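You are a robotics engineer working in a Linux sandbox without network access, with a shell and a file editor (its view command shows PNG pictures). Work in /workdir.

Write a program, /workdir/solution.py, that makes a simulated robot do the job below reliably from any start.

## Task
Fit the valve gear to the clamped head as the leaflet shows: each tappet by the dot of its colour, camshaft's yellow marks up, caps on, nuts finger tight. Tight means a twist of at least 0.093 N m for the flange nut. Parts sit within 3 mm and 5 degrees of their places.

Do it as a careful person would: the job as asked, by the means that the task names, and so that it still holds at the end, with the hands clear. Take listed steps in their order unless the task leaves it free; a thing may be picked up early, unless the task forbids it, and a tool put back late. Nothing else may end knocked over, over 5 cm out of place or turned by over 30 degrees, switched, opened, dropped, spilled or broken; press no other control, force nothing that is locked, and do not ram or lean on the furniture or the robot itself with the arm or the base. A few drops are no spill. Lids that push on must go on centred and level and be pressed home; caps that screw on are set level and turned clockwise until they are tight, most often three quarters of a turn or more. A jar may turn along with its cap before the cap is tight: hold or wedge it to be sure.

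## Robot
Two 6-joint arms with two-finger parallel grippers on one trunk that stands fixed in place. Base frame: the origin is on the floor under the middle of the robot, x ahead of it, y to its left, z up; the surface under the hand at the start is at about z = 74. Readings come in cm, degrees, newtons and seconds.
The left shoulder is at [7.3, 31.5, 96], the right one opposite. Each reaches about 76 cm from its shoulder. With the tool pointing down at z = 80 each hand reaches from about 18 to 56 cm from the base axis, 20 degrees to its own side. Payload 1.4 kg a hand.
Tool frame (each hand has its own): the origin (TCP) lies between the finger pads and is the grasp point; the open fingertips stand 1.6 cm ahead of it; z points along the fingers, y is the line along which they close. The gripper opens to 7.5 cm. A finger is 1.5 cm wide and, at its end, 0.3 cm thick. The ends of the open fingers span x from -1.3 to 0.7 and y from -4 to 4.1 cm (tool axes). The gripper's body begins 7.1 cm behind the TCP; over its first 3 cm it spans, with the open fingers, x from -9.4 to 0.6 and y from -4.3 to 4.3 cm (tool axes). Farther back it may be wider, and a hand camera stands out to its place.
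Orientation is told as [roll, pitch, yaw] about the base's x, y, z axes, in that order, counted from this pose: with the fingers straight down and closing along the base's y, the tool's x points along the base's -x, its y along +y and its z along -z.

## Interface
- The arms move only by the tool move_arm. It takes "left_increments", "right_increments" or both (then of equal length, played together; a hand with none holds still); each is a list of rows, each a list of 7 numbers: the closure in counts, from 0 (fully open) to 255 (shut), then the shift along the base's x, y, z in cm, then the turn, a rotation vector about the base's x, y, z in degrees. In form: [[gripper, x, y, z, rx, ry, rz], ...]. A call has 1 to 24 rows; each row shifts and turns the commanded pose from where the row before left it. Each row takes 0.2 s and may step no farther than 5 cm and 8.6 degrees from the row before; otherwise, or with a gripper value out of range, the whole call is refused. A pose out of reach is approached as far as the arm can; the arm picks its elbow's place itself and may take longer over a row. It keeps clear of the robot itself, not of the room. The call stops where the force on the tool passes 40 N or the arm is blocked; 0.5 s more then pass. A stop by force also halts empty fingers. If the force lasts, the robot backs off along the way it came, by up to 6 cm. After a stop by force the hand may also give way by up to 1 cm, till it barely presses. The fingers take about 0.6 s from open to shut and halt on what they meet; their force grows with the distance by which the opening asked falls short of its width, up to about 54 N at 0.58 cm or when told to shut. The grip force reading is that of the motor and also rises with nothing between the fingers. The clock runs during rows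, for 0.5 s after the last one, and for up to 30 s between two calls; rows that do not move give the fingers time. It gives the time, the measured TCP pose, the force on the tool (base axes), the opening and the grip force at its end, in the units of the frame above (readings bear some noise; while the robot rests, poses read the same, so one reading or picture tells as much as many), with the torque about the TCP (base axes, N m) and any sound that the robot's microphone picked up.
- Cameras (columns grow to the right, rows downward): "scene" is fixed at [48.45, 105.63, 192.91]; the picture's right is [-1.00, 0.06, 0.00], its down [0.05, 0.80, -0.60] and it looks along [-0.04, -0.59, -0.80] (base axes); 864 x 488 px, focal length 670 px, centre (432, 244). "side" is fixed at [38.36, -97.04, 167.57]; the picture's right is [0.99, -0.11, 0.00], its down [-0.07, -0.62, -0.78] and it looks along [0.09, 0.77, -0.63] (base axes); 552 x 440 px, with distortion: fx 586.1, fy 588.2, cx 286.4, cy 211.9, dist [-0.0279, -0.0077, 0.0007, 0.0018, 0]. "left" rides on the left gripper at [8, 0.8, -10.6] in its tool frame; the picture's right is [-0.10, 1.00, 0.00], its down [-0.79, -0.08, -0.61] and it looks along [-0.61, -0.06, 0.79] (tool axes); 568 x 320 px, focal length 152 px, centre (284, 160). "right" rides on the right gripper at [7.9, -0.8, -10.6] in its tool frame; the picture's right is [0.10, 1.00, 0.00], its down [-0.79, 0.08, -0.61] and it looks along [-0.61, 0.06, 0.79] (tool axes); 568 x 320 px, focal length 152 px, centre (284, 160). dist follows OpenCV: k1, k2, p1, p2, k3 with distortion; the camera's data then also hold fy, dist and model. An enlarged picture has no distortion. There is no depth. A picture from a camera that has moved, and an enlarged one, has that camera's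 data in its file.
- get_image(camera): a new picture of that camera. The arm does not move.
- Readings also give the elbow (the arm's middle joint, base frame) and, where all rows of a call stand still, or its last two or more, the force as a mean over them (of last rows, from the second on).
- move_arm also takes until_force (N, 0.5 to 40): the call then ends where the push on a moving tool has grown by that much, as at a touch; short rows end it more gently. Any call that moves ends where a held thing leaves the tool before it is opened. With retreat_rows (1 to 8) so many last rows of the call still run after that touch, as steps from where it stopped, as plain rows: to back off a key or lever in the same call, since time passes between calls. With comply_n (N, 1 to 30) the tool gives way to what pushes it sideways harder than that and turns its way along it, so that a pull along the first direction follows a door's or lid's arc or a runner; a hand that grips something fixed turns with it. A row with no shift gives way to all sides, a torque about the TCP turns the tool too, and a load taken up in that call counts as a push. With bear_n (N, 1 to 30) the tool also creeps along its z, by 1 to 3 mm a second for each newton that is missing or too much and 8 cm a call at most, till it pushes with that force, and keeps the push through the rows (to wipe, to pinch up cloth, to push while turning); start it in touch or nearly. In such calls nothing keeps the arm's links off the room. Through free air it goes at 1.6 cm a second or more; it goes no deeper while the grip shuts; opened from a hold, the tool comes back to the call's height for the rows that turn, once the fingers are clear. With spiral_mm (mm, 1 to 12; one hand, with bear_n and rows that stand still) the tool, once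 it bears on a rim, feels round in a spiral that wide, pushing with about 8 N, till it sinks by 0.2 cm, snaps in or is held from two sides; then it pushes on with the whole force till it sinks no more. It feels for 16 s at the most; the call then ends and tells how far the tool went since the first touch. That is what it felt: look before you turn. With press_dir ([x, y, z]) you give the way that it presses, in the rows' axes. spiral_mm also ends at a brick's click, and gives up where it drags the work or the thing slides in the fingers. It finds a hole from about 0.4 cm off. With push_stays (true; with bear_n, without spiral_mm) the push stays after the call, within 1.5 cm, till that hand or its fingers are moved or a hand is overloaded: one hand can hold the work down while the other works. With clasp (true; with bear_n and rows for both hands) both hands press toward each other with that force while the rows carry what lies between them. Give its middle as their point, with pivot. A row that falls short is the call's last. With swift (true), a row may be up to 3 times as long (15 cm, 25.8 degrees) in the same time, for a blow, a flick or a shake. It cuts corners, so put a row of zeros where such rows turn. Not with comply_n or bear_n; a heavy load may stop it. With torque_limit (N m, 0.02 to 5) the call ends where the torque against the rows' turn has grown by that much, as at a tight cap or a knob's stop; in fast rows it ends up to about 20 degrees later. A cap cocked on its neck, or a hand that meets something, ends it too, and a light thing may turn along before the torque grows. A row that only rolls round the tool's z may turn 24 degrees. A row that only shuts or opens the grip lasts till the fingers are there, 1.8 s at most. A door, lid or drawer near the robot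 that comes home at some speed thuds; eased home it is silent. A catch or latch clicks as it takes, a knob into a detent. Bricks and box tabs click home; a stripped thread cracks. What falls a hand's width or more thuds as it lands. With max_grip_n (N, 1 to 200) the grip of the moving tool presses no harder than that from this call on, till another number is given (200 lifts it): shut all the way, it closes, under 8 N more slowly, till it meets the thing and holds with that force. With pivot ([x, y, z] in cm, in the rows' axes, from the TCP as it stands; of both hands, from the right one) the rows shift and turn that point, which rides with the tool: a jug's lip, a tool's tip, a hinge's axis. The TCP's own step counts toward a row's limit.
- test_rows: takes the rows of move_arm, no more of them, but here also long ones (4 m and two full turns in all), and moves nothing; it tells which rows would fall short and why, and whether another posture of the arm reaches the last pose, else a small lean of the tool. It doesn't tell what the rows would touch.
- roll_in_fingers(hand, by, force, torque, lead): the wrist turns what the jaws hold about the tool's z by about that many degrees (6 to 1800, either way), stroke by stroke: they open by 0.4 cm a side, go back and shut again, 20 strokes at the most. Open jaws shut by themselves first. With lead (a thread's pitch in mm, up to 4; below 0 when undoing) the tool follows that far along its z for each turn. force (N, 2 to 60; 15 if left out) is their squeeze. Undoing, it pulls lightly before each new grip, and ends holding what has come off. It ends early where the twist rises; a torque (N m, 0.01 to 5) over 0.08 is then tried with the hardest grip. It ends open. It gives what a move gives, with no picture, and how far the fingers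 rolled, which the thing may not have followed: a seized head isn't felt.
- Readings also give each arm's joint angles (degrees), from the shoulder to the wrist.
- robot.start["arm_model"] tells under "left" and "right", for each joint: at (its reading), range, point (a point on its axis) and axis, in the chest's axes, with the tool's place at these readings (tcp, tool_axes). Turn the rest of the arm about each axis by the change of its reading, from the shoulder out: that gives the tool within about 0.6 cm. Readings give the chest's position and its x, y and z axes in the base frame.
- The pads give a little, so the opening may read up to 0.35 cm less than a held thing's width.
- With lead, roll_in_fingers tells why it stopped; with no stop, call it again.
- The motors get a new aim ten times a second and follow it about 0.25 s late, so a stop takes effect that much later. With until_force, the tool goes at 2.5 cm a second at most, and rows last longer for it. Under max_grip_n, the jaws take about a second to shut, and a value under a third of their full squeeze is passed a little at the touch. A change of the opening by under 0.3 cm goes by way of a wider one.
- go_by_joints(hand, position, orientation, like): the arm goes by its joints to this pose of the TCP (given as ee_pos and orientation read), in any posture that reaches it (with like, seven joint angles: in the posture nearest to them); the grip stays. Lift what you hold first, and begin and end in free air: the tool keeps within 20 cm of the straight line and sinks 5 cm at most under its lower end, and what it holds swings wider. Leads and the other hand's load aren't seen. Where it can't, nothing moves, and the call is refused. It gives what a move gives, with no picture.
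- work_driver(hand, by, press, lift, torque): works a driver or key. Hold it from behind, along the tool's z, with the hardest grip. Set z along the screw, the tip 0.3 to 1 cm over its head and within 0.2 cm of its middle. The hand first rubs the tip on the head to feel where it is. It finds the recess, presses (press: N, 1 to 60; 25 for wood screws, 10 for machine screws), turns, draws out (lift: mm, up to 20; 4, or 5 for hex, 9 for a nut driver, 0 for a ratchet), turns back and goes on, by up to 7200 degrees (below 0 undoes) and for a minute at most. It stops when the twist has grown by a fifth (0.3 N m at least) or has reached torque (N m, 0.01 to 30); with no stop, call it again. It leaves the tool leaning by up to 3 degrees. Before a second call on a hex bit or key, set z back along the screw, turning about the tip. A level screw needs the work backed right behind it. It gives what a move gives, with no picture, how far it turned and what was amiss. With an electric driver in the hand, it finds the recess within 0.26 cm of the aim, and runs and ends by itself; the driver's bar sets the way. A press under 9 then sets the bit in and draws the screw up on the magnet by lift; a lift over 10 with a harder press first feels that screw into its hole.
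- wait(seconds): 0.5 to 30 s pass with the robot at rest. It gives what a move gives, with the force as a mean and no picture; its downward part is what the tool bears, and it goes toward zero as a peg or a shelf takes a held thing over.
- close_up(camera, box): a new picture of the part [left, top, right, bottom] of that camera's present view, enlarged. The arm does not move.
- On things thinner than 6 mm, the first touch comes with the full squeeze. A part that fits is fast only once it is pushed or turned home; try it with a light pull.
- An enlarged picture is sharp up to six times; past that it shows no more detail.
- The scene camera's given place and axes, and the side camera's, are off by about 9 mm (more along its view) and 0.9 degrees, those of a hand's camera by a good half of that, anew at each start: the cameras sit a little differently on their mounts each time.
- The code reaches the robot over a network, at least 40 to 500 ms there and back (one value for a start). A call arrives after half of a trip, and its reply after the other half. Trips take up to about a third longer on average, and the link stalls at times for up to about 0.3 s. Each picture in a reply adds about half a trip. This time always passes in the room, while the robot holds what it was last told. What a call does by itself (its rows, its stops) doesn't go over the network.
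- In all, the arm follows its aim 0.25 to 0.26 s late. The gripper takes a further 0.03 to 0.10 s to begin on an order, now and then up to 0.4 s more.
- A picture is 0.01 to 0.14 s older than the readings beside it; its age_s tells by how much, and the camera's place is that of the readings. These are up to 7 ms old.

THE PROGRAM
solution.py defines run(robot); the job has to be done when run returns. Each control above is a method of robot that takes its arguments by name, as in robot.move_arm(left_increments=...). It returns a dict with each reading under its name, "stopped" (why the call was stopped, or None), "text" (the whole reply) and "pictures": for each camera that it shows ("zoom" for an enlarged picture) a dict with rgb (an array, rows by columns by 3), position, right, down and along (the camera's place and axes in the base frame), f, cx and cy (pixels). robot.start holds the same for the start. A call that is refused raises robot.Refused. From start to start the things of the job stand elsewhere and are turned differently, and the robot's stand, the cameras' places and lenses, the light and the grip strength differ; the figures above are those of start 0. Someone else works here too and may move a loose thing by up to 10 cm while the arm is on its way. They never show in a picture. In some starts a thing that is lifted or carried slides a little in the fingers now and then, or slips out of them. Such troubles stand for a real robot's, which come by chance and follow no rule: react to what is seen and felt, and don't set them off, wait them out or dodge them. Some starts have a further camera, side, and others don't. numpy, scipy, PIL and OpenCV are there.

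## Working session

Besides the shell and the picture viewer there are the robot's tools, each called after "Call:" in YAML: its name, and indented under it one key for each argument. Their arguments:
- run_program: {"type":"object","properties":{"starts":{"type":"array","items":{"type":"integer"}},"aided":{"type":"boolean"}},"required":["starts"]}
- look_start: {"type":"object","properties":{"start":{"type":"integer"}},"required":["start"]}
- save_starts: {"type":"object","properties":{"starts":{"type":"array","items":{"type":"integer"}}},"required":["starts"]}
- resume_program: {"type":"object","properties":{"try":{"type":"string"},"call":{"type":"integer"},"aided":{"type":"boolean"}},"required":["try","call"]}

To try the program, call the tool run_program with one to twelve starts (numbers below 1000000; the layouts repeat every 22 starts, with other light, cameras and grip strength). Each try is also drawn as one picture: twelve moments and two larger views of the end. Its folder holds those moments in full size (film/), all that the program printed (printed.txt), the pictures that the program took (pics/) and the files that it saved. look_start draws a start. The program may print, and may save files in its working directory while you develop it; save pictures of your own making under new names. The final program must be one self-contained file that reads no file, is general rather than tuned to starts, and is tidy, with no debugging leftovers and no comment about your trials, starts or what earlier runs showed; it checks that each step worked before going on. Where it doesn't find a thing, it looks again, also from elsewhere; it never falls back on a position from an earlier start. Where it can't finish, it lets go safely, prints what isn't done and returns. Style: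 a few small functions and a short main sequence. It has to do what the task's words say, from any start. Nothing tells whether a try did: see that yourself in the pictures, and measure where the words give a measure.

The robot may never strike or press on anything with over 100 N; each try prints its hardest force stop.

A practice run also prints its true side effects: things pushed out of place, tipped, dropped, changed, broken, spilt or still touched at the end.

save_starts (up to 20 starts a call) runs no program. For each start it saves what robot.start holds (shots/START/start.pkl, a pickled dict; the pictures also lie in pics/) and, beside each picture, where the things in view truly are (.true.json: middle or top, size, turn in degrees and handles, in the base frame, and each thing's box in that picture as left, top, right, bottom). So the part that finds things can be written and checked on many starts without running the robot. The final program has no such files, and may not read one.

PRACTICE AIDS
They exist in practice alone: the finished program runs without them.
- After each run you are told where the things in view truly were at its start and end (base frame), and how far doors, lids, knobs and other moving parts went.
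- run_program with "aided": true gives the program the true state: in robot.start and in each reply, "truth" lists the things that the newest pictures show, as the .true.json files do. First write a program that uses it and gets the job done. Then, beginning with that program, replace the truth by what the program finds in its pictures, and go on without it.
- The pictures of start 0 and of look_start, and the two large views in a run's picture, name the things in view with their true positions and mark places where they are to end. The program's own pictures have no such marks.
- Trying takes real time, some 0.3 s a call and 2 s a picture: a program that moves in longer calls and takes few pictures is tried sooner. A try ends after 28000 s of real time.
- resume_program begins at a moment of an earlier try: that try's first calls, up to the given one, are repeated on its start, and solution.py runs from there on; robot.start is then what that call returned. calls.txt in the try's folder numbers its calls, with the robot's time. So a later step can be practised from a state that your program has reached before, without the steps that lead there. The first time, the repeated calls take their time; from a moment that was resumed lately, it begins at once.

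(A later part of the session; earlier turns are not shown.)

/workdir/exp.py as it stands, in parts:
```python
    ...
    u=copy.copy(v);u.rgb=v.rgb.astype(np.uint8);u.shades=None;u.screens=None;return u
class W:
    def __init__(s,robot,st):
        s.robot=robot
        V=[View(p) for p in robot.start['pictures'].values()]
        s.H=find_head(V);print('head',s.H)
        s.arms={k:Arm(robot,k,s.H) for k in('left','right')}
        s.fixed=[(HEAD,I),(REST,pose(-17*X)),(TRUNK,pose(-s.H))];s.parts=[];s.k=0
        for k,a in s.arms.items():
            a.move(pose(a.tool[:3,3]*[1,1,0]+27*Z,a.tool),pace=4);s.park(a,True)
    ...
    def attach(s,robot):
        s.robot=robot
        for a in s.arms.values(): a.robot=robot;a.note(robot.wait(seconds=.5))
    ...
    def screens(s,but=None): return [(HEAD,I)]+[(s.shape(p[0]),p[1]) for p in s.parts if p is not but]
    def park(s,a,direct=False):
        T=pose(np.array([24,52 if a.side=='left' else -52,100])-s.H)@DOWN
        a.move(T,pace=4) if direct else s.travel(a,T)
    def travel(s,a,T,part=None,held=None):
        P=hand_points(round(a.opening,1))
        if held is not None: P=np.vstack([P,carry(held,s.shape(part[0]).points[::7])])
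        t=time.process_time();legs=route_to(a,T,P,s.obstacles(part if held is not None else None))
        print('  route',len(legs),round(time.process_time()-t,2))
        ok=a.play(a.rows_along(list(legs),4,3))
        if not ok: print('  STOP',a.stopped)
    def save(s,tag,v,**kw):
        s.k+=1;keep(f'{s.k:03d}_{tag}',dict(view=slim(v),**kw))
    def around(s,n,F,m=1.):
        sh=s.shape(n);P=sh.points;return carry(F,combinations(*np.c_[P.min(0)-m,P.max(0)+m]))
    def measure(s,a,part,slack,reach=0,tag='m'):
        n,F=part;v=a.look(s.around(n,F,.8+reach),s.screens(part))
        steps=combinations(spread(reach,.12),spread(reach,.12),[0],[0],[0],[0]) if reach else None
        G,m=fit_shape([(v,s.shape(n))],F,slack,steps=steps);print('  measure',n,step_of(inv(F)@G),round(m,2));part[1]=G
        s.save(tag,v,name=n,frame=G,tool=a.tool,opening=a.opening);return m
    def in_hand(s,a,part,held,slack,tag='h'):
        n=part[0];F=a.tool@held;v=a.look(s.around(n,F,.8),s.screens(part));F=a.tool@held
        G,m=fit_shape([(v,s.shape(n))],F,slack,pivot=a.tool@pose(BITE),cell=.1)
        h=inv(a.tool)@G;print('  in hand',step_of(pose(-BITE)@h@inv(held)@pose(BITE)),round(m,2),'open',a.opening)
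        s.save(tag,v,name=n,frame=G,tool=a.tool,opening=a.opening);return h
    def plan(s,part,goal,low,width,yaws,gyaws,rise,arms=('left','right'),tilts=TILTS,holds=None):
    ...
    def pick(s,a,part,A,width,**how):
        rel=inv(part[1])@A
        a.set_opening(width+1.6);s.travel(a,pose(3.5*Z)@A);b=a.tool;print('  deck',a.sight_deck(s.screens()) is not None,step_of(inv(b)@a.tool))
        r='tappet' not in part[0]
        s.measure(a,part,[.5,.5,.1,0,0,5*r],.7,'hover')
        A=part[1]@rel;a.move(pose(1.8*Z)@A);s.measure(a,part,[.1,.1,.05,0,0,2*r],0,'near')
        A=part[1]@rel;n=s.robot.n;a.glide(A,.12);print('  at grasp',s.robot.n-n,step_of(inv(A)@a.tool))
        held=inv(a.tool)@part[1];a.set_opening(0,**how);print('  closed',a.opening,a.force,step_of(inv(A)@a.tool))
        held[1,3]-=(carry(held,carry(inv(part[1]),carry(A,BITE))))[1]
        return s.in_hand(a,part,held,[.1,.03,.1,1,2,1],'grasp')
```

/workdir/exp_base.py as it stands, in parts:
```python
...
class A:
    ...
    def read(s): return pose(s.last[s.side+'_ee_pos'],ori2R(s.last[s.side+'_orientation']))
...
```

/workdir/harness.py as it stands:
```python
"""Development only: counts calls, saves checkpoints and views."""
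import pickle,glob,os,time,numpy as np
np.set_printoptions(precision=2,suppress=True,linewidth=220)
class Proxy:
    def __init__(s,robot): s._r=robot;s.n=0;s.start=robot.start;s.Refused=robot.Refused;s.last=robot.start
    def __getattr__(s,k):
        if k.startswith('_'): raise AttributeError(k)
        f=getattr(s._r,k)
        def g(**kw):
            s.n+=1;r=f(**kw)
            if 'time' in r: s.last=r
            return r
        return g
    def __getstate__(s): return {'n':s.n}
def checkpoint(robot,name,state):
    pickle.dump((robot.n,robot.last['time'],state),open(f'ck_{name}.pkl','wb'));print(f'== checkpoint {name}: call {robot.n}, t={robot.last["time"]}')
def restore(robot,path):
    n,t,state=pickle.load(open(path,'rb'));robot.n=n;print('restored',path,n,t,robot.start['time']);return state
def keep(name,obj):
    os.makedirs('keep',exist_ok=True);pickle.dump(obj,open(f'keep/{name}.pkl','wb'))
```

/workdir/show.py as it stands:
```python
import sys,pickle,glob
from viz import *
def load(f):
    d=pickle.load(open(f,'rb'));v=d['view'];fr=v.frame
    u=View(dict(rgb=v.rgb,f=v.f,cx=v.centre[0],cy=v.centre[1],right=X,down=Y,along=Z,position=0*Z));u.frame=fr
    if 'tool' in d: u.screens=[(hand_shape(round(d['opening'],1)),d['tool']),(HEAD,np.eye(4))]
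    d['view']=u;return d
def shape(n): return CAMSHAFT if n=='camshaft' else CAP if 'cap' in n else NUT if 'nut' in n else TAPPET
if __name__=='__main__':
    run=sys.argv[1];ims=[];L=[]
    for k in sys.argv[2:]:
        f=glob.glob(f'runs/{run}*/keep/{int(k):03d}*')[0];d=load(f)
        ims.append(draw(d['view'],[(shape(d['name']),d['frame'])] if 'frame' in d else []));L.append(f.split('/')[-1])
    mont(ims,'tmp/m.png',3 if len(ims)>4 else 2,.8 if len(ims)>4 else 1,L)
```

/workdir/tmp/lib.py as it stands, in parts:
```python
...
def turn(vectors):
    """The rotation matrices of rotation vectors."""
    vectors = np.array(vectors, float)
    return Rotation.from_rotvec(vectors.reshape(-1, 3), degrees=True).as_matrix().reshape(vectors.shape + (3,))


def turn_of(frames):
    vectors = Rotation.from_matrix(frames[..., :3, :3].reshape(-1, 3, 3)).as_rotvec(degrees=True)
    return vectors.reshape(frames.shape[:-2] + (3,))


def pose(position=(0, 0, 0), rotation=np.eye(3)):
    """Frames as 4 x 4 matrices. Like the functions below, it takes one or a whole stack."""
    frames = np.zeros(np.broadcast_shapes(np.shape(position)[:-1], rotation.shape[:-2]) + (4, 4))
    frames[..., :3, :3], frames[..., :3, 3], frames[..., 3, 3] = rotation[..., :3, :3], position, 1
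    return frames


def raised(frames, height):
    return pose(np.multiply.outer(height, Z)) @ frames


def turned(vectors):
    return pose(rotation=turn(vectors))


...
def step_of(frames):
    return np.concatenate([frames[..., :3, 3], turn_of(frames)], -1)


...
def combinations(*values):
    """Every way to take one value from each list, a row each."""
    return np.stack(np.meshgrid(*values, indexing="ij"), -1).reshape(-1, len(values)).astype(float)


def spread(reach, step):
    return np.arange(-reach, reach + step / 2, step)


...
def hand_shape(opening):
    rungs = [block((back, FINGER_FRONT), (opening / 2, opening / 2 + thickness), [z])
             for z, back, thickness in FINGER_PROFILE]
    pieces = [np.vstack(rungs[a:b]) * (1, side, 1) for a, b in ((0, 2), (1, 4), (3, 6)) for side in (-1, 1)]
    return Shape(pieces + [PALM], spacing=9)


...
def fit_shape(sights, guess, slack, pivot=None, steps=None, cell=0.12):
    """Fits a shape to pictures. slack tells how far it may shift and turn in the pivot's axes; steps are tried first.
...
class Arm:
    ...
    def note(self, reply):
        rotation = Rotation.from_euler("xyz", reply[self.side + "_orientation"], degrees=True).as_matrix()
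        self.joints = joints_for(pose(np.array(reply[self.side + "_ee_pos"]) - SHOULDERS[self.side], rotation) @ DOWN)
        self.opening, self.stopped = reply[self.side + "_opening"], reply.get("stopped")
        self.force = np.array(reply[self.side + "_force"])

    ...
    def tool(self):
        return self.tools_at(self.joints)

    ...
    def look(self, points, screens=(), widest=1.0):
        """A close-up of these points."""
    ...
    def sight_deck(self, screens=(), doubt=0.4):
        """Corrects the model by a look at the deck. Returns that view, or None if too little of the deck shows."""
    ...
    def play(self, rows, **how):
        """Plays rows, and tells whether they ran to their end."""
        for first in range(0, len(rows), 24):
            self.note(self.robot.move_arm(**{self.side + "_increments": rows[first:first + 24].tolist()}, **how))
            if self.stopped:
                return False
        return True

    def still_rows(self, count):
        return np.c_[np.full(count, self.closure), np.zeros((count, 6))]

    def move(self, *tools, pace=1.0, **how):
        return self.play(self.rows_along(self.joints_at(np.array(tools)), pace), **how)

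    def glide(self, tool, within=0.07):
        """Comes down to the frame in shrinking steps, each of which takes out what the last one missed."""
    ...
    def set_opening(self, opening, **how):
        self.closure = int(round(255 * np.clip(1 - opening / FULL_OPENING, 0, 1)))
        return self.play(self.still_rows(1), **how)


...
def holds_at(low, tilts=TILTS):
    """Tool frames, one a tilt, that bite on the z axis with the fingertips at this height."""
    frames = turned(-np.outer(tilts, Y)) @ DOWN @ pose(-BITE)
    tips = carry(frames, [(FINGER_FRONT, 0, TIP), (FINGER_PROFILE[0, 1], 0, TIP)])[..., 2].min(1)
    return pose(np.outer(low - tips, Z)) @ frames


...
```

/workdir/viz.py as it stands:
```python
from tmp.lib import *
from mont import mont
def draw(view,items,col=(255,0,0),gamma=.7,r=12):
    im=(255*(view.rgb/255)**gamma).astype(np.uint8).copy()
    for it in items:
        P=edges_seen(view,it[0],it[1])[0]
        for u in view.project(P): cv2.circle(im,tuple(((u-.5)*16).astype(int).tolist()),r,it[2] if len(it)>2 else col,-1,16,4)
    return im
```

View /workdir/tmp/m.png

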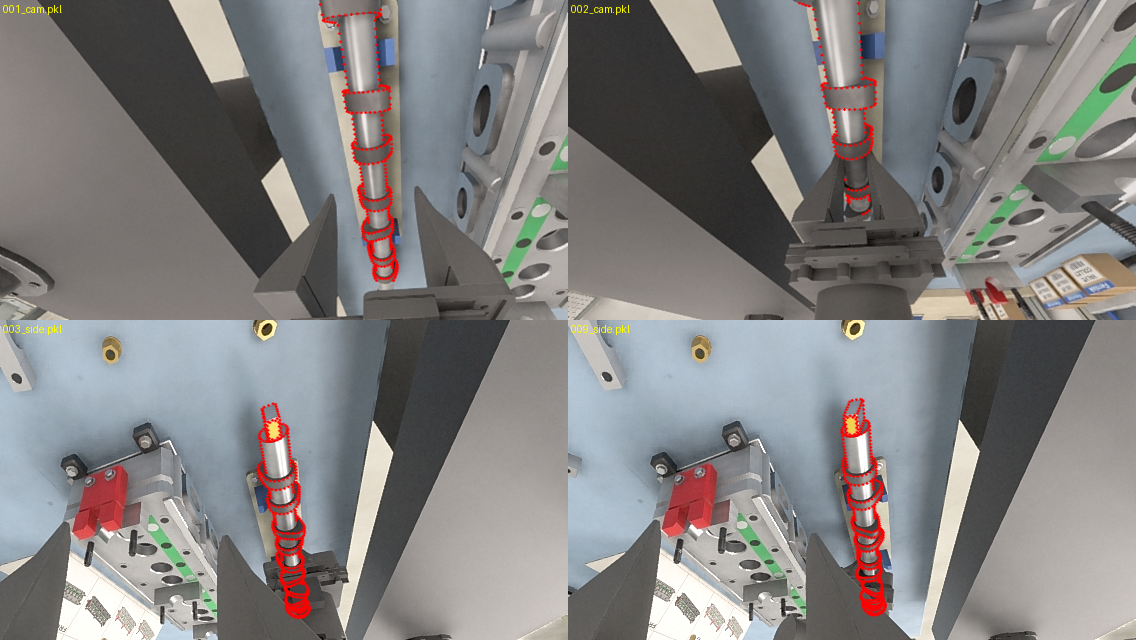

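```bash
cd /workdir && cat > solution.py <<'E'
import sys; sys.path.insert(0,'/workdir')
from exp import *
def run(robot):
    robot=Proxy(robot);w=restore(robot,'/workdir/runs/016_start1/ck_setup.pkl');w.attach(robot)
    a=w.arms['left'];b=w.arms['right'];part=next(p for p in w.parts if p[0]=='camshaft')
    w.travel(b,pose([-6,-32,24],turn(Z*70)@turn(-Y*25))@DOWN);print(b.sight_deck(w.screens()) is not None)
    def watch(tag):
        v=b.look(w.around('camshaft',part[1],2),[(HEAD,I),(hand_shape(round(a.opening,1)),a.tool)])
        G,m=fit_shape([(v,CAMSHAFT)],part[1],[.5,.5,.5,3,5,3],steps=combinations([0],[0],spread(1,.25),spread(5,1),[0],[0]),cell=.2);print('  other',step_of(G),m);w.save(tag,v,name='camshaft',frame=G)
    def own(y,held):
        part[1]=a.tool@held;v=a.look(w.around('camshaft',part[1]),w.screens(part));part[1]=a.tool@held
        G,m=fit_shape([(v,CAMSHAFT)],part[1],[.1,.2,.2,3,3,2],pivot=part[1]@pose(y*Y),steps=combinations([0],[0],[0],spread(10,1),[0],[0]),cell=.2);print(' own',step_of(G),step_of(inv(part[1])@G),round(m,2));w.save('cam',v,name='camshaft',frame=G,tool=a.tool,opening=a.opening)
        part[1]=G;return inv(a.tool)@G
    for k,(y,low,th,lean) in enumerate(((3.0,-.8,0,22),(5.2,-.5,-8,0))):
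        rel=pose(y*Y)@turned(-lean*Y)@turned(-90*Z)@holds_at(low,np.array([th]))[0]
        a.set_opening(5.5);w.travel(a,raised(part[1]@rel,6));print(a.sight_deck(w.screens()) is not None)
        v=a.look(w.around('camshaft',part[1]),w.screens(part));G,m=fit_shape([(v,CAMSHAFT)],part[1],[.5,.5,.3,1,5,2],steps=combinations(spread(.6,.2),spread(.6,.2),[0],[0],[0],[0]),cell=.2);part[1]=G;print(step_of(G),m)
        A=pose(part[1][:3,3])@rel;a.glide(A,.15);a.set_opening(0);held=inv(a.tool)@part[1];print('closed',a.opening,a.force,step_of(inv(A)@a.tool))
        held=own(y,held)
        a.move(raised(A,4),pace=.7);a.note(robot.wait(seconds=1));print('lifted',a.opening,a.force,robot.last['left_wrist_torque'],(a.tool-A)[:3,3],turn_of(a.tool@inv(A)),a.stopped)
        held=own(y,held);a.note(robot.wait(seconds=20));held=own(y,held)
        if k==0:
            a.move(raised(A,.3),pace=.5);t=a.tool;a.play(a.still_rows(8),bear_n=8,press_dir=[0,0,-1]);print('down',a.force,(a.tool-t)[:3,3],(a.tool-A)[:3,3]);a.set_opening(5.5);a.move(raised(A,6),pace=2);part[1]=pose([-17,0,3.95])
    seat=pose(BEARING*Z)
    w.travel(a,raised(seat,4.5)@inv(held),part,held)
    for h in (3,2.4,1.8,1.2,.6,.2):
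        t=a.tool;ok=a.sight_deck([(HEAD,I),(CAMSHAFT,a.tool@held)]) is not None;print('deck',ok,step_of(inv(t)@a.tool))
        held=own(y,held);watch('side')
        n=robot.n;a.glide(raised(seat,h)@inv(held),.12) if h>2.5 else a.move(raised(seat,h)@inv(held),pace=.3)
        print('at',h,robot.n-n,step_of(a.tool@held),a.force)
    for k in range(2):
        t=a.tool;a.play(a.still_rows(8),bear_n=8,press_dir=[0,0,-1]);print('down',a.force,step_of(a.tool@held))
    a.set_opening(4);a.move(raised(a.tool,6),pace=2);part[1]=seat;watch('end')
    w.park(a);w.park(b);checkpoint(robot,'cam',w)
E
```

```text
(no output)
```

Call:
resume_program:
  try: "016_start1"
  call: 42

```text
start 1: the program ran to its end; ended at 205 s after 81 calls; force stops 0; side effects: none; picture: runs/020_start1/film.png
truly, at the start (base frame, cm): camshaft middle [26.5, -0.7, 77.9], turned -90.0 degrees; silver tappet middle [27.0, 26.5, 75.3], turned -16.0 degrees; black tappet middle [37.2, 45.1, 75.3], turned 73.0 degrees; black tappet middle [45.6, 25.0, 75.3], turned -95.0 degrees; silver tappet middle [32.0, 34.4, 75.3], turned -74.0 degrees; silver tappet middle [47.6, 36.1, 75.3], turned -65.0 degrees; black tappet middle [37.8, 29.8, 75.3], turned -94.0 degrees; black tappet middle [55.8, 30.7, 75.3], turned 73.0 degrees; silver tappet middle [56.8, 20.6, 75.3], turned -159.0 degrees; camshaft cap middle [45.2, -36.0, 75.0], turned -16.0 degrees; camshaft cap middle [61.0, -29.6, 75.0], turned -145.0 degrees; camshaft cap middle [51.4, -44.5, 75.0], turned 6.0 degrees; flange nut middle [25.3, -27.6, 74.7], turned 5.0 degrees; flange nut middle [37.5, -31.3, 74.7], turned 115.0 degrees; flange nut middle [29.0, -33.1, 74.7], turned 139.0 degrees; flange nut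 middle [37.6, -38.5, 74.7], turned -179.0 degrees
truly, at the end (base frame, cm): camshaft middle [43.5, -0.7, 85.0], turned -90.0 degrees; silver tappet middle [27.0, 26.5, 75.3], turned -16.0 degrees; black tappet middle [37.2, 45.1, 75.3], turned 73.0 degrees; black tappet middle [45.6, 25.0, 75.3], turned -95.0 degrees; silver tappet middle [32.0, 34.4, 75.3], turned -74.0 degrees; silver tappet middle [47.6, 36.1, 75.3], turned -65.0 degrees; black tappet middle [37.8, 29.8, 75.3], turned -94.0 degrees; black tappet middle [55.8, 30.7, 75.3], turned 73.0 degrees; silver tappet middle [56.8, 20.6, 75.3], turned -159.0 degrees; camshaft cap middle [45.2, -36.0, 75.0], turned -16.0 degrees; camshaft cap middle [61.0, -29.6, 75.0], turned -145.0 degrees; camshaft cap middle [51.4, -44.5, 75.0], turned 6.0 degrees; flange nut middle [25.3, -27.6, 74.7], turned 5.0 degrees; flange nut middle [37.5, -31.3, 74.7], turned 115.0 degrees; flange nut middle [29.0, -33.1, 74.7], turned 139.0 degrees; flange nut middle [37.6, -38.5, 74.7], turned -179.0 degrees
25   1.23] [ 0.01  0.   -0.02  0.37  0.59  0.15] 0.82
down [-0.9  1.5 -1.1] [ 0.23 -0.17 -0.48] [-0.09 -0.3  -0.07]
  route 4 0.05
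True
[-16.99  -0.23   3.95  -0.25   9.49  -0.02] 0.8247208711863394
closed 2.46 [-0.1  1.5  4.8] [-0.07 -0.09 -0.1   0.44 -0.16  0.01]
 own [-16.98  -0.25   3.95  -0.08  10.12   0.07] [-0.06 -0.07  0.03  0.    0.68  0.09] 0.83
lifted 2.34 [  1.   -0.8 -11.1] [0.28, -0.05, 0.01] [-0.2  -0.2   1.76] [-0.26  0.74  0.08] None
 own [-17.11  -0.37   5.06   5.5   11.04   0.63] [ 0.08  0.03 -0.58  5.67  0.63  1.08] 0.83
 own [-17.11  -0.37   5.08   6.02  12.14   0.73] [ 0.   -0.   -0.05  0.54  1.13  0.08] 0.85
  route 8 0.11
deck True [ 0.08 -0.13  0.13  0.33  0.21  0.02]
 own [-0.85  0.17 14.19  2.53  4.28  0.26] [ 0.02  0.02 -0.18  1.59  0.84  0.31] 0.82
  other [-0.74  0.3  14.06  2.83  3.33  0.22] 0.8677927620006046
at 3 7 [-0.09  0.08 13.94  0.28  0.17 -0.14] [  0.6   0.8 -10.7]
deck True [ 0.05 -0.02  0.03  0.17  0.29  0.31]
 own [-0.08  0.17 13.64  3.13  0.41  0.3 ] [ 0.06  0.02 -0.23  2.49  0.09  0.68] 0.79
  other [-0.    0.26 13.58  3.21 -1.49  0.09] 0.8723235738086507
at 2.4 1 [ 0.08 -0.05 13.03  0.03 -0.45  0.38] [  2.7  -2.3 -11.6]
deck True [-0.04  0.03  0.04  0.07  0.18  0.06]
 own [ 0.12 -0.09 12.98  0.23 -0.32  0.37] [ 0.01 -0.01 -0.01  0.02  0.07 -0.  ] 0.81
  other [ 0.23  0.18 12.86  0.25 -2.4   0.32] 0.8590288153525039
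at 1.8 1 [ 0.01  0.14 12.92 -0.26  0.02  0.39] [  2.4  -1.5 -11. ]
deck True [ 0.05  0.07  0.02  0.04  0.26 -0.08]
 own [ 0.1   0.2  12.9   0.09  0.05  0.59] [ 0.    0.01 -0.    0.11 -0.01  0.06] 0.8
  other [ 0.19  0.35 12.82 -0.18 -1.66  0.43] 0.8415134706981287
at 1.2 1 [-0.1  -0.11 12.45 -0.31 -0.13 -0.2 ] [  0.5  -0.1 -10.4]
deck True [ 0.17  0.13  0.03 -0.1  -0.07 -0.27]
 own [ 0.04  0.06 12.46 -0.48 -0.11 -0.06] [-0.02 -0.    0.   -0.04  0.1  -0.11] 0.82
  other [ 0.15  0.27 12.34 -0.54 -1.96 -0.11] 0.8391210595795422
at 0.6 1 [-0.1   0.1  11.88 -0.15 -0.25 -0.06] [ -1.9   0.9 -11.6]
deck True [ 0.07  0.08  0.05  0.03  0.04 -0.11]
 own [-0.    0.17 11.85 -0.16  0.53  0.03] [-0.    0.    0.   -0.03  0.75 -0.02] 0.81
  other [ 0.08  0.21 11.77 -0.28 -2.63 -0.15] 0.8683149605957019
at 0.2 1 [-0.15  0.04 11.25 -0.07  0.28 -0.03] [  0.1   0.4 -10.6]
down [ 5.1 -7.1 -4.4] [ 0.01  0.15 11.03 -0.18 -0.6   0.09]
down [-3.9  1.2 -1.5] [-0.07  0.08 10.95 -0.09 -1.    0.01]
  other [ 0.11  0.16 10.88  0.24  3.41 -0.01] 0.7562572873686133
  route 11 0.06
  route 5 0.07
== checkpoint cam: call 123, t=204.4
```

```bash
cd /workdir && sed -n 1,12p runs/020_start1/printed.txt; python3 show.py 020 2 4 5 6 11 19 20 21 | tail -1; ls runs/020_start1/keep | tail -3
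```

```text
restored /workdir/runs/016_start1/ck_setup.pkl 42 59.5 59.5
  route 5 0.07
True
  route 16 0.06
True
[-16.99  -0.01   3.98   0.06  -0.57  -0.12] 0.8240830482429987
closed 3.15 [-0.4 -0.3 -0.2] [ 0.06 -0.03  0.05  0.14  0.14  0.27]
 own [-16.96  -0.     3.97  -0.38  -0.13  -0.18] [-0.03 -0.05  0.02 -0.54  0.41 -0.11] 0.8
lifted 3.14 [  0.5  -0.1 -11.4] [0.26, -0.03, 0.12] [-1.16  0.96  1.65] [1.99 3.5  0.65] None
 own [-18.08   0.91   5.51   3.2    3.61   1.1 ] [ 0.02 -0.   -0.08  1.87  0.4   0.45] 0.83
 own [-18.09   0.87   5.54   3.47   4.25   1.23] [ 0.01  0.   -0.02  0.37  0.59  0.15] 0.82
down [-0.9  1.5 -1.1] [ 0.23 -0.17 -0.48] [-0.09 -0.3  -0.07]
017_cam.pkl
018_side.pkl
019_end.pklTraceback (most recent call last):
  File "/workdir/show.py", line 12, in <module>
    f=glob.glob(f'runs/{run}*/keep/{int(k):03d}*')[0];d=load(f)
      ~~~~~~~~~~~~~~~~~~~~~~~~~~~~~~~~~~~~~~~~~~~~^^^
IndexError: list index out of range
```

```bash
cd /workdir && python3 - <<'E'
s=open('exp.py').read()
s+='''
    def bear(s,a,n,rows=6,**kw):
        r=s.robot;b=a.tool;t=r.last['time'];a.play(a.still_rows(rows),bear_n=n,press_dir=[0,0,-1],**kw);print('  bear',n,kw,(a.tool-b)[:3,3],a.force,round(r.last['time']-t,1),a.stopped,[l for l in r.last['text'].split('\\n') if ':' not in l[:22]])
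'''
open('exp.py','w').write(s)
E
cat > solution.py <<'E'
import sys; sys.path.insert(0,'/workdir')
from exp import *
def run(robot):
    robot=Proxy(robot);w=restore(robot,'/workdir/runs/020_start1/ck_cam.pkl');w.attach(robot)
    a=w.arms['right']
    caps=[p for p in w.parts if 'cap' in p[0]];caps.sort(key=lambda p:p[1][0,3])
    for part,y in zip(caps,(0,-19.5)):
        goal=pose([0,y,BEARING+1.0])
        c,a,A,B,*_=w.plan(part,goal,.8,1.8,np.array([0,180.]),np.array([0,180.]),4,('right',))
        held=w.pick(a,part,A,1.8)
        flip=turned(180*Z*((B@held)[0,0]<0))
        at=lambda z:pose([0,y,z])@flip@inv(held)
        w.travel(a,at(STUD_TOP+1.6),part,held)
        for i,z in enumerate((.9,.2)):
            b=a.tool;print('  deck',a.sight_deck(w.screens(part)+[(CAP,a.tool@held)]) is not None,step_of(inv(b)@a.tool))
            held=w.in_hand(a,part,held,[.1,.03,.1,1,2,1],'over')
            n=robot.n;a.glide(at(STUD_TOP+z),(.3,.07)[i]);print('  settled',robot.n-n,step_of(a.tool@held@flip)-[0,y,0,0,0,0])
        w.bear(a,6,4,spiral_mm=3);print(step_of(a.tool@held@flip)-[0,y,0,0,0,0])
        held=w.in_hand(a,part,held,[.1,.03,.1,1,2,1],'in')
        w.bear(a,8,6);print(step_of(a.tool@held@flip)-[0,y,0,0,0,0])
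        a.set_opening(2.4);a.move(pose(4*Z)@a.tool,pace=2)
        part[1]=pose([0,y,BEARING]);w.measure(a,part,[.1,.1,.5,2,2,1],0,'seated')
    w.park(a);checkpoint(robot,'caps',w)
E
```

```text
(no output)
```

Call:
resume_program:
  try: "020_start1"
  call: 123

```text
start 1: the program ran to its end; ended at 371 s after 97 calls; force stops 0; side effects: none; picture: runs/021_start1/film.png
truly, at the start (base frame, cm): camshaft middle [26.5, -0.7, 77.9], turned -90.0 degrees; silver tappet middle [27.0, 26.5, 75.3], turned -16.0 degrees; black tappet middle [37.2, 45.1, 75.3], turned 73.0 degrees; black tappet middle [45.6, 25.0, 75.3], turned -95.0 degrees; silver tappet middle [32.0, 34.4, 75.3], turned -74.0 degrees; silver tappet middle [47.6, 36.1, 75.3], turned -65.0 degrees; black tappet middle [37.8, 29.8, 75.3], turned -94.0 degrees; black tappet middle [55.8, 30.7, 75.3], turned 73.0 degrees; silver tappet middle [56.8, 20.6, 75.3], turned -159.0 degrees; camshaft cap middle [45.2, -36.0, 75.0], turned -16.0 degrees; camshaft cap middle [61.0, -29.6, 75.0], turned -145.0 degrees; camshaft cap middle [51.4, -44.5, 75.0], turned 6.0 degrees; flange nut middle [25.3, -27.6, 74.7], turned 5.0 degrees; flange nut middle [37.5, -31.3, 74.7], turned 115.0 degrees; flange nut middle [29.0, -33.1, 74.7], turned 139.0 degrees; flange nut middle [37.6, -38.5, 74.7], turned -179.0 degrees
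truly, at the end (base frame, cm): camshaft middle [43.5, -0.6, 85.0], turned -90.0 degrees; silver tappet middle [27.0, 26.5, 75.3], turned -16.0 degrees; black tappet middle [37.2, 45.1, 75.3], turned 73.0 degrees; black tappet middle [45.6, 25.0, 75.3], turned -95.0 degrees; silver tappet middle [32.0, 34.4, 75.3], turned -74.0 degrees; silver tappet middle [47.6, 36.1, 75.3], turned -65.0 degrees; black tappet middle [37.8, 29.8, 75.3], turned -94.0 degrees; black tappet middle [55.8, 30.7, 75.3], turned 73.0 degrees; silver tappet middle [56.8, 20.6, 75.3], turned -159.0 degrees; camshaft cap middle [43.5, 0.1, 86.0], turned -90.0 degrees; camshaft cap middle [61.0, -29.6, 75.0], turned -145.0 degrees; camshaft cap middle [43.5, -19.4, 86.0], turned 91.0 degrees; flange nut middle [25.3, -27.6, 74.7], turned 5.0 degrees; flange nut middle [37.5, -31.3, 74.7], turned 115.0 degrees; flange nut middle [29.0, -33.1, 74.7], turned 139.0 degrees; flange nut middle [37.6, -38.5, 74.7], turned -179.0 degrees
   -0.07] 0.78
  measure camshaft cap [-0.17 -0.05 -0.02  0.   -0.   -0.29] 0.71
  at grasp 8 [ 0.05  0.07 -0.04 -0.2  -0.12  0.39]
  closed 1.74 [-1.6  1.   0.2] [ 0.03  0.03 -0.08 -0.27 -0.11  0.48]
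  in hand [ 0.03  0.    0.02  0.27 -0.04  0.2 ] 0.69 open 1.74
  route 16 0.2
  deck True [-0.05 -0.06  0.03  0.13 -0.03  0.09]
  in hand [ 0.   -0.01 -0.01  0.15 -0.21  0.17] 0.64 open 1.74
  settled 2 [ 0.01 -0.01 14.9  -0.15  0.08  0.17]
  deck True [ 0.    0.02 -0.02  0.06 -0.15  0.06]
  in hand [ 0.    0.01  0.02 -0.14  0.37 -0.17] 0.62 open 1.74
  settled 11 [ 0.07 -0.01 14.83  0.03  0.3   0.29]
  bear 6 {'spiral_mm': 3} [ 0.11 -0.08 -3.69] [-3.4 -1.5  8.2] 19.7 None ["right joints allow a turn about the tool's z of: [80.0, -160.0]", 'the right tool went since the first touch: [0.0, 0.0, -0.01]']
[ 0.15 -0.11 11.14 -0.53  1.01  0.61]
  in hand [ 0.08  0.    0.12 -0.17 -0.29  0.02] 0.76 open 1.72
  bear 8 {} [ 0.01  0.01 -0.01] [-1.3 -1.1 10.5] 2.4 None ["right joints allow a turn about the tool's z of: [80.0, -160.0]"]
[ 0.1  -0.1  10.99 -0.36  0.82  0.53]
  measure camshaft cap [ 0.04 -0.02  0.04  0.29  0.11 -0.18] 0.69
 plan camshaft cap 0.8483709179240649 right 180.0 0.0 5
  route 8 0.1
  deck False [ 0. -0.  0.  0.  0.  0.]
  measure camshaft cap [-0.25  0.17  0.01  0.    0.   -0.14] 0.76
  measure camshaft cap [ 0.02 -0.04 -0.01  0.    0.    0.09] 0.75
  at grasp 14 [ 0.05 -0.07 -0.01  0.22  0.26 -0.02]
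  closed 1.74 [ 1.7 -0.6  1.3] [ 0.    0.1  -0.03 -0.18  0.06 -0.03]
  in hand [ 0.05 -0.    0.02  0.1   0.02 -0.09] 0.76 open 1.74
  route 8 0.08
  deck True [-0.05 -0.01 -0.02  0.16 -0.12  0.18]
  in hand [ 0.   -0.   -0.01 -0.03  0.11  0.08] 0.69 open 1.74
  settled 10 [-0.11 -0.06 14.89 -0.18  0.27  0.08]
  deck True [ 0.06  0.07  0.02  0.01 -0.06 -0.04]
  in hand [ 0.    0.   -0.    0.05 -0.   -0.05] 0.71 open 1.74
  settled 13 [-0.08 -0.13 14.66  0.08  0.45  0.12]
  bear 6 {'spiral_mm': 3} [ 0.17 -0.07 -3.37] [-3.7  0.2  8.2] 19.7 None ["right joints allow a turn about the tool's z of: [100.0, -130.0]", 'the right tool went since the first touch: [-0.01, 0.01, 0.01]']
[ 0.1  -0.17 11.29  0.8   0.06  0.19]
  in hand [ 0.01 -0.   -0.01 -0.    0.11 -0.02] 0.77 open 1.74
  bear 8 {} [-0.   -0.01 -0.01] [0.  0.6 9.6] 2.3 None ["right joints allow a turn about the tool's z of: [100.0, -130.0]"]
[ 0.09 -0.18 11.3   0.81  0.07  0.21]
  measure camshaft cap [ 0.02 -0.1   0.09  0.32  0.15  0.37] 0.63
  route 8 0.05
== checkpoint caps: call 220, t=371.0
```

```bash
cd /workdir && ls runs/021_start1/keep | tr '\n' ' '; python3 show.py 021 20 22 24 25 26 27 31 32 33
```

```text
020_hover.pkl 021_near.pkl 022_grasp.pkl 023_over.pkl 024_over.pkl 025_in.pkl 026_seated.pkl 027_hover.pkl 028_near.pkl 029_grasp.pkl 030_over.pkl 031_over.pkl 032_in.pkl 033_seated.pkl 
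```

View /workdir/tmp/m.png

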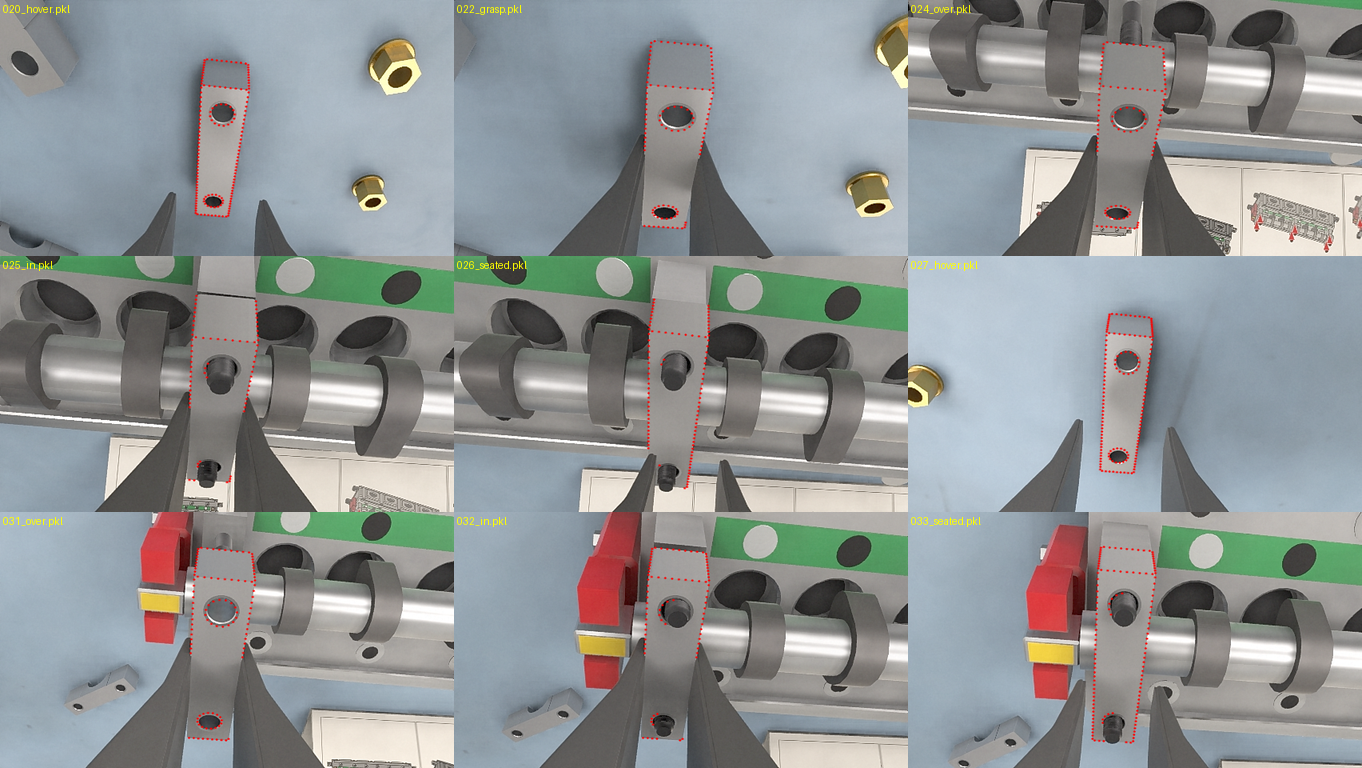

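```bash
cd /workdir && python3 - <<'E'
s=open('exp.py').read()
s=s.replace("""[l for l in r.last['text'].split('\\n') if ':' not in l[:22]])""","""said(r.last))""")
s=s.replace("class W:","""def said(r): return [l for l in r['text'].split('\\n') if ':' not in l[:22] and 'joints allow' not in l or 'sound' in l]
class W:""")
s=s.replace("""        r='tappet' not in part[0]
        s.measure(a,part,[.5,.5,.1,0,0,5*r],.7,'hover')""","""        r='tappet' not in part[0]
        s.measure(a,part,[.5,.5,.1,0,0,5*r],.7,'hover',30*('nut' in part[0]))""")
s=s.replace("def measure(s,a,part,slack,reach=0,tag='m'):","def measure(s,a,part,slack,reach=0,tag='m',yaw=0):")
s=s.replace("steps=combinations(spread(reach,.12),spread(reach,.12),[0],[0],[0],[0]) if reach else None","steps=combinations(spread(reach,.12),spread(reach,.12),[0],[0],[0],spread(yaw,10) if yaw else [0]) if reach else None")
open('exp.py','w').write(s)
E
cat > solution.py <<'E'
import sys; sys.path.insert(0,'/workdir')
from exp import *
def run(robot):
    robot=Proxy(robot);w=restore(robot,'/workdir/runs/021_start1/ck_caps.pkl');w.attach(robot)
    a=w.arms['right'];CT=BEARING+2
    nuts=[p for p in w.parts if 'nut' in p[0]];nuts.sort(key=lambda p:-p[1][0,3])
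    part=nuts[0];x,y=-2.6,-19.5;goal=pose([x,y,CT+.3]);Y6=np.arange(0,360,60.)+30
    c,a,A,B,*_=w.plan(part,goal,.4,1.3,Y6,np.array([0.]),4,('right',),holds=pose([.1,0,0])@holds_at(.4,np.array([0.])))
    held=w.pick(a,part,A,1.3)
    def at(z):
        F=B@held;R=turn(np.degrees(np.cross(F[:3,2],Z)))@F[:3,:3];return pose([x,y,z],R)@inv(held)
    show=lambda:print('    nut',step_of(pose([-x,-y,0])@a.tool@held),'open',a.opening,a.force,robot.last['right_wrist_torque'])
    w.travel(a,at(STUD_TOP+1.6),part,held)
    for i,z in enumerate((.9,.15)):
        b=a.tool;print('  deck',a.sight_deck(w.screens(part)+[(NUT,a.tool@held)]) is not None,step_of(inv(b)@a.tool))
        if i==0: held=w.in_hand(a,part,held,[.1,.03,.1,1,2,1],'over')
        n=robot.n;a.glide(at(STUD_TOP+z),(.3,.07)[i]);print('  settled',robot.n-n);show()
    checkpoint(robot,'over',(w,held))
    w.bear(a,4,8);show();held=w.in_hand(a,part,held,[.1,.03,.1,1,2,1],'on')
    for k in range(5):
        t=robot.last['time'];r=robot.roll_in_fingers(hand='right',by=360,lead=1.25,torque=.12);a.note(r);print(round(r['time']-t,1),r['stopped'],said(r));show()
        part[1]=pose([x,y,(a.tool@held)[2,3]],a.tool@held);v=a.look(w.around('nut',part[1],1.2),w.screens(part))
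        G,m=fit_shape([(v,NUT)],part[1],[.05,.05,.5,2,2,20],steps=combinations([0],[0],spread(.8,.05),[0],[0],spread(30,6)),cell=.06);print('  seen',step_of(G),m);w.save('roll',v,name='nut',frame=G,tool=a.tool,opening=a.opening)
E
```

```text
(no output)
```

Call:
resume_program:
  try: "021_start1"
  call: 220

```text
start 1: the program ran to its end; ended at 697 s after 33 calls; force stops 0; side effects: cam cap3 is still touched; picture: runs/022_start1/film.png
truly, at the start (base frame, cm): camshaft middle [26.5, -0.7, 77.9], turned -90.0 degrees; silver tappet middle [27.0, 26.5, 75.3], turned -16.0 degrees; black tappet middle [37.2, 45.1, 75.3], turned 73.0 degrees; black tappet middle [45.6, 25.0, 75.3], turned -95.0 degrees; silver tappet middle [32.0, 34.4, 75.3], turned -74.0 degrees; silver tappet middle [47.6, 36.1, 75.3], turned -65.0 degrees; black tappet middle [37.8, 29.8, 75.3], turned -94.0 degrees; black tappet middle [55.8, 30.7, 75.3], turned 73.0 degrees; silver tappet middle [56.8, 20.6, 75.3], turned -159.0 degrees; camshaft cap middle [45.2, -36.0, 75.0], turned -16.0 degrees; camshaft cap middle [61.0, -29.6, 75.0], turned -145.0 degrees; camshaft cap middle [51.4, -44.5, 75.0], turned 6.0 degrees; flange nut middle [25.3, -27.6, 74.7], turned 5.0 degrees; flange nut middle [37.5, -31.3, 74.7], turned 115.0 degrees; flange nut middle [29.0, -33.1, 74.7], turned 139.0 degrees; flange nut middle [37.6, -38.5, 74.7], turned -179.0 degrees
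truly, at the end (base frame, cm): camshaft middle [43.5, -0.7, 85.0], turned -90.0 degrees; silver tappet middle [27.0, 26.5, 75.3], turned -16.0 degrees; black tappet middle [37.2, 45.1, 75.3], turned 73.0 degrees; black tappet middle [45.6, 25.0, 75.3], turned -95.0 degrees; silver tappet middle [32.0, 34.4, 75.3], turned -74.0 degrees; silver tappet middle [47.6, 36.1, 75.3], turned -65.0 degrees; black tappet middle [37.8, 29.8, 75.3], turned -94.0 degrees; black tappet middle [55.8, 30.7, 75.3], turned 73.0 degrees; silver tappet middle [56.8, 20.6, 75.3], turned -159.0 degrees; camshaft cap middle [43.5, 0.0, 86.0], turned -90.0 degrees; camshaft cap middle [61.0, -29.6, 75.0], turned -145.0 degrees; camshaft cap middle [43.5, -19.5, 86.0], turned 89.0 degrees; flange nut middle [25.3, -27.6, 74.7], turned 5.0 degrees; flange nut middle [37.5, -31.3, 74.7], turned 115.0 degrees; flange nut middle [29.0, -33.1, 74.7], turned 139.0 degrees; flange nut middle [40.8, -19.5, 88.4], turned 110.0 degrees
restored /workdir/runs/021_start1/ck_caps.pkl 220 371.0 371.2
 plan flange nut 1.0402378689297156 right 210.0 0.0 0
  route 6 0.1
  deck False [ 0. -0.  0.  0. -0. -0.]
  measure flange nut [ 0.    0.04 -0.04 -0.    0.   -0.31] 0.92
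  measure flange nut [-0.01  0.03 -0.01 -0.    0.   -0.1 ] 0.91
  at grasp 3 [-0.01 -0.03 -0.05  0.12 -0.17  0.21]
  closed 1.39 [ 0.  -0.3  0.5] [ 0.05 -0.04 -0.02  0.13  0.03  0.21]
  in hand [-0.04  0.   -0.01 -0.07 -1.2  -0.06] 0.85 open 1.39
  route 9 0.07
  deck True [-0.04 -0.02  0.02  0.05 -0.19  0.06]
  in hand [ 0.01  0.   -0.02  0.13 -0.01 -0.08] 0.93 open 1.39
  settled 2
    nut [ -0.     0.07  14.86   0.12   0.07 150.18] open 1.39 [-1.1  0.2  0.1] [-0.02, 0.01, 0.01]
  deck True [-0.01  0.    0.07  0.1  -0.11  0.04]
  settled 3
    nut [  0.03  -0.06  14.17  -0.21   0.33 150.4 ] open 1.39 [-0.1 -0.5  0.7] [0.03, 0.02, 0.0]
== checkpoint over: call 241, t=397.6
  bear 4 {} [-0.01 -0.   -0.57] [0.5 0.3 5.5] 2.4 None []
    nut [  0.03  -0.06  13.6   -0.44   0.12 150.4 ] open 1.39 [0.5 0.3 5.5] [0.01, 0.1, 0.01]
  in hand [ 0.02 -0.   -0.01 -0.08 -0.41 -0.18] 0.88 open 1.39
66.2 None []
    nut [-0.2   0.24 12.82 -0.72  2.39 49.91] open 7.48 [0.2 0.1 0.2] [0.02, 0.08, 0.01]
  seen [ -2.6  -19.5   12.69  -0.6    2.33  54.4 ] 0.48651500914877693
77.3 None []
    nut [ 0.11 -0.01 12.9   0.65  2.05 42.88] open 7.5 [-1.3 -0.7 -0.2] [0.06, 0.07, 0.01]
  seen [ -2.6  -19.5   12.53   0.88   2.8   50.72] 0.6080710600555844
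74.0 None []
    nut [-0.3  -0.04 12.87  1.96  2.83 42.69] open 7.48 [-1.5  0.6  1.7] [0.01, 0.01, -0.02]
  seen [ -2.6  -19.5   12.62   2.9    3.11  43.33] 0.5509921075171532
76.5 the grip shut on nothing []
    nut [-1.24 -1.57 12.42  0.27  6.3  41.58] open 0.0 [-2.3 -0.8  0.3] [0.02, 0.04, 0.02]
  seen [ -2.62 -19.51  12.49  -0.45   5.33  28.21] 0.5906520312964917
2.6 the jaws are shut, and hold nothing []
    nut [-1.24 -1.57 12.42  0.27  6.3  41.58] open 0.0 [-0.9  0.3  1.5] [0.02, 0.01, 0.0]
  seen [ -2.58 -19.5   12.67   0.78   6.09  59.78] 0.44262868633306945
```

```bash
cd /workdir && ls runs/022_start1/keep | tr '\n' ' '; python3 show.py 022 35 36 37 38 39 40 41 42 43; tail -22 runs/022_start1/calls.txt | cut -c1-150
```

```text
034_hover.pkl 035_near.pkl 036_grasp.pkl 037_over.pkl 038_on.pkl 039_roll.pkl 040_roll.pkl 041_roll.pkl 042_roll.pkl 043_roll.pkl 232 385.8 s close_up
233 389.5 s move_arm
234 389.7 s close_up
235 390.3 s close_up
236 391.8 s move_arm
237 393.1 s move_arm
238 393.3 s close_up
239 395.0 s move_arm
240 396.3 s move_arm
241 397.6 s move_arm
242 400.0 s move_arm
243 400.2 s close_up
244 466.2 s roll_in_fingers
245 466.4 s close_up
246 543.5 s roll_in_fingers
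247 543.7 s close_up
248 617.5 s roll_in_fingers
249 617.8 s close_up
250 694.0 s roll_in_fingers
251 694.3 s close_up
252 696.6 s roll_in_fingers
253 696.9 s close_up
```

View /workdir/tmp/m.png

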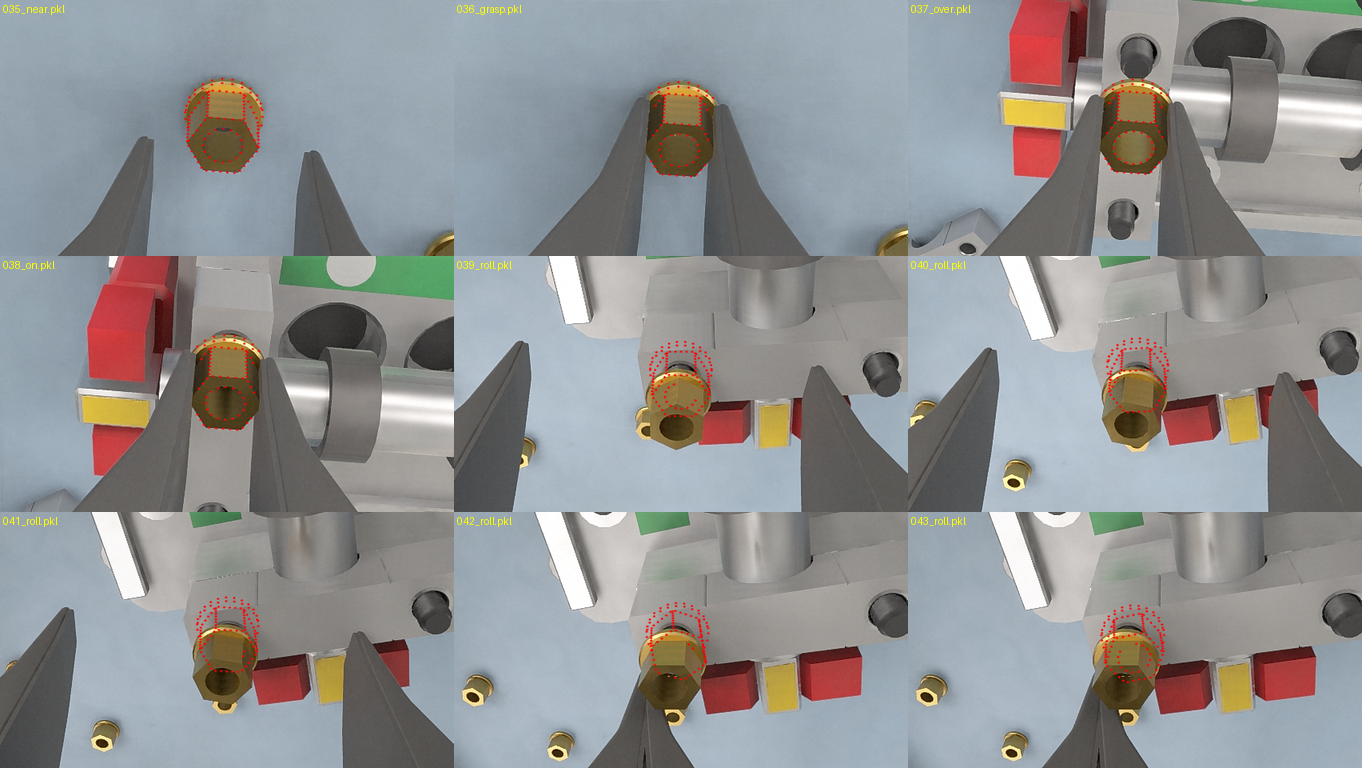

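```bash
cd /workdir && cat > solution.py <<'E'
import sys; sys.path.insert(0,'/workdir')
from exp import *
def run(robot):
    robot=Proxy(robot);w,held=restore(robot,'/workdir/runs/022_start1/ck_over.pkl');w.attach(robot)
    a=w.arms['right'];CT=BEARING+2
    nuts=[p for p in w.parts if 'nut' in p[0]];nuts.sort(key=lambda p:-p[1][0,3])
    part=nuts[0];x,y=-2.6,-19.5
    show=lambda t='':print('   ',t,step_of(pose([-x,-y,0])@a.tool@held)[:3],turn_of(a.tool@inv(DOWN)),'open',a.opening,a.force,robot.last['right_wrist_torque'],a.stopped or '',said(robot.last))
    def see():
        part[1]=pose([x,y,13.5],a.tool@held);v=a.look(w.around('nut',part[1],1.2),w.screens(part))
        G,m=fit_shape([(v,NUT)],part[1],[.1,.1,.5,2,2,20],steps=combinations([0],[0],spread(.6,.05),[0],[0],spread(30,6)),cell=.06);print('  seen',step_of(G),m);w.save('roll',v,name='nut',frame=G,tool=a.tool,opening=a.opening)
    def spin(by,**how):
        n=int(abs(by)/15+.99);a.play(np.tile([a.closure,0,0,0,0,0,-by/n],(n,1)),**how);show(f'spin {by}')
    w.bear(a,4,8);show();print(robot.last['text']);see()
    spin(-90,bear_n=3,press_dir=[0,0,-1]);see()
    for k in range(3):
        for i in range(3): spin(60,bear_n=4,press_dir=[0,0,-1])
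        see()
        if k==0:
            a.play(np.tile([a.closure,0,0,.15,0,0,0],(4,1)));show('pull');a.play(np.tile([a.closure,0,0,-.15,0,0,0],(4,1)));show('back')
        a.set_opening(2.6);show('open');see();spin(-180);a.set_opening(0);show('shut');see()
E
```

```text
(no output)
```

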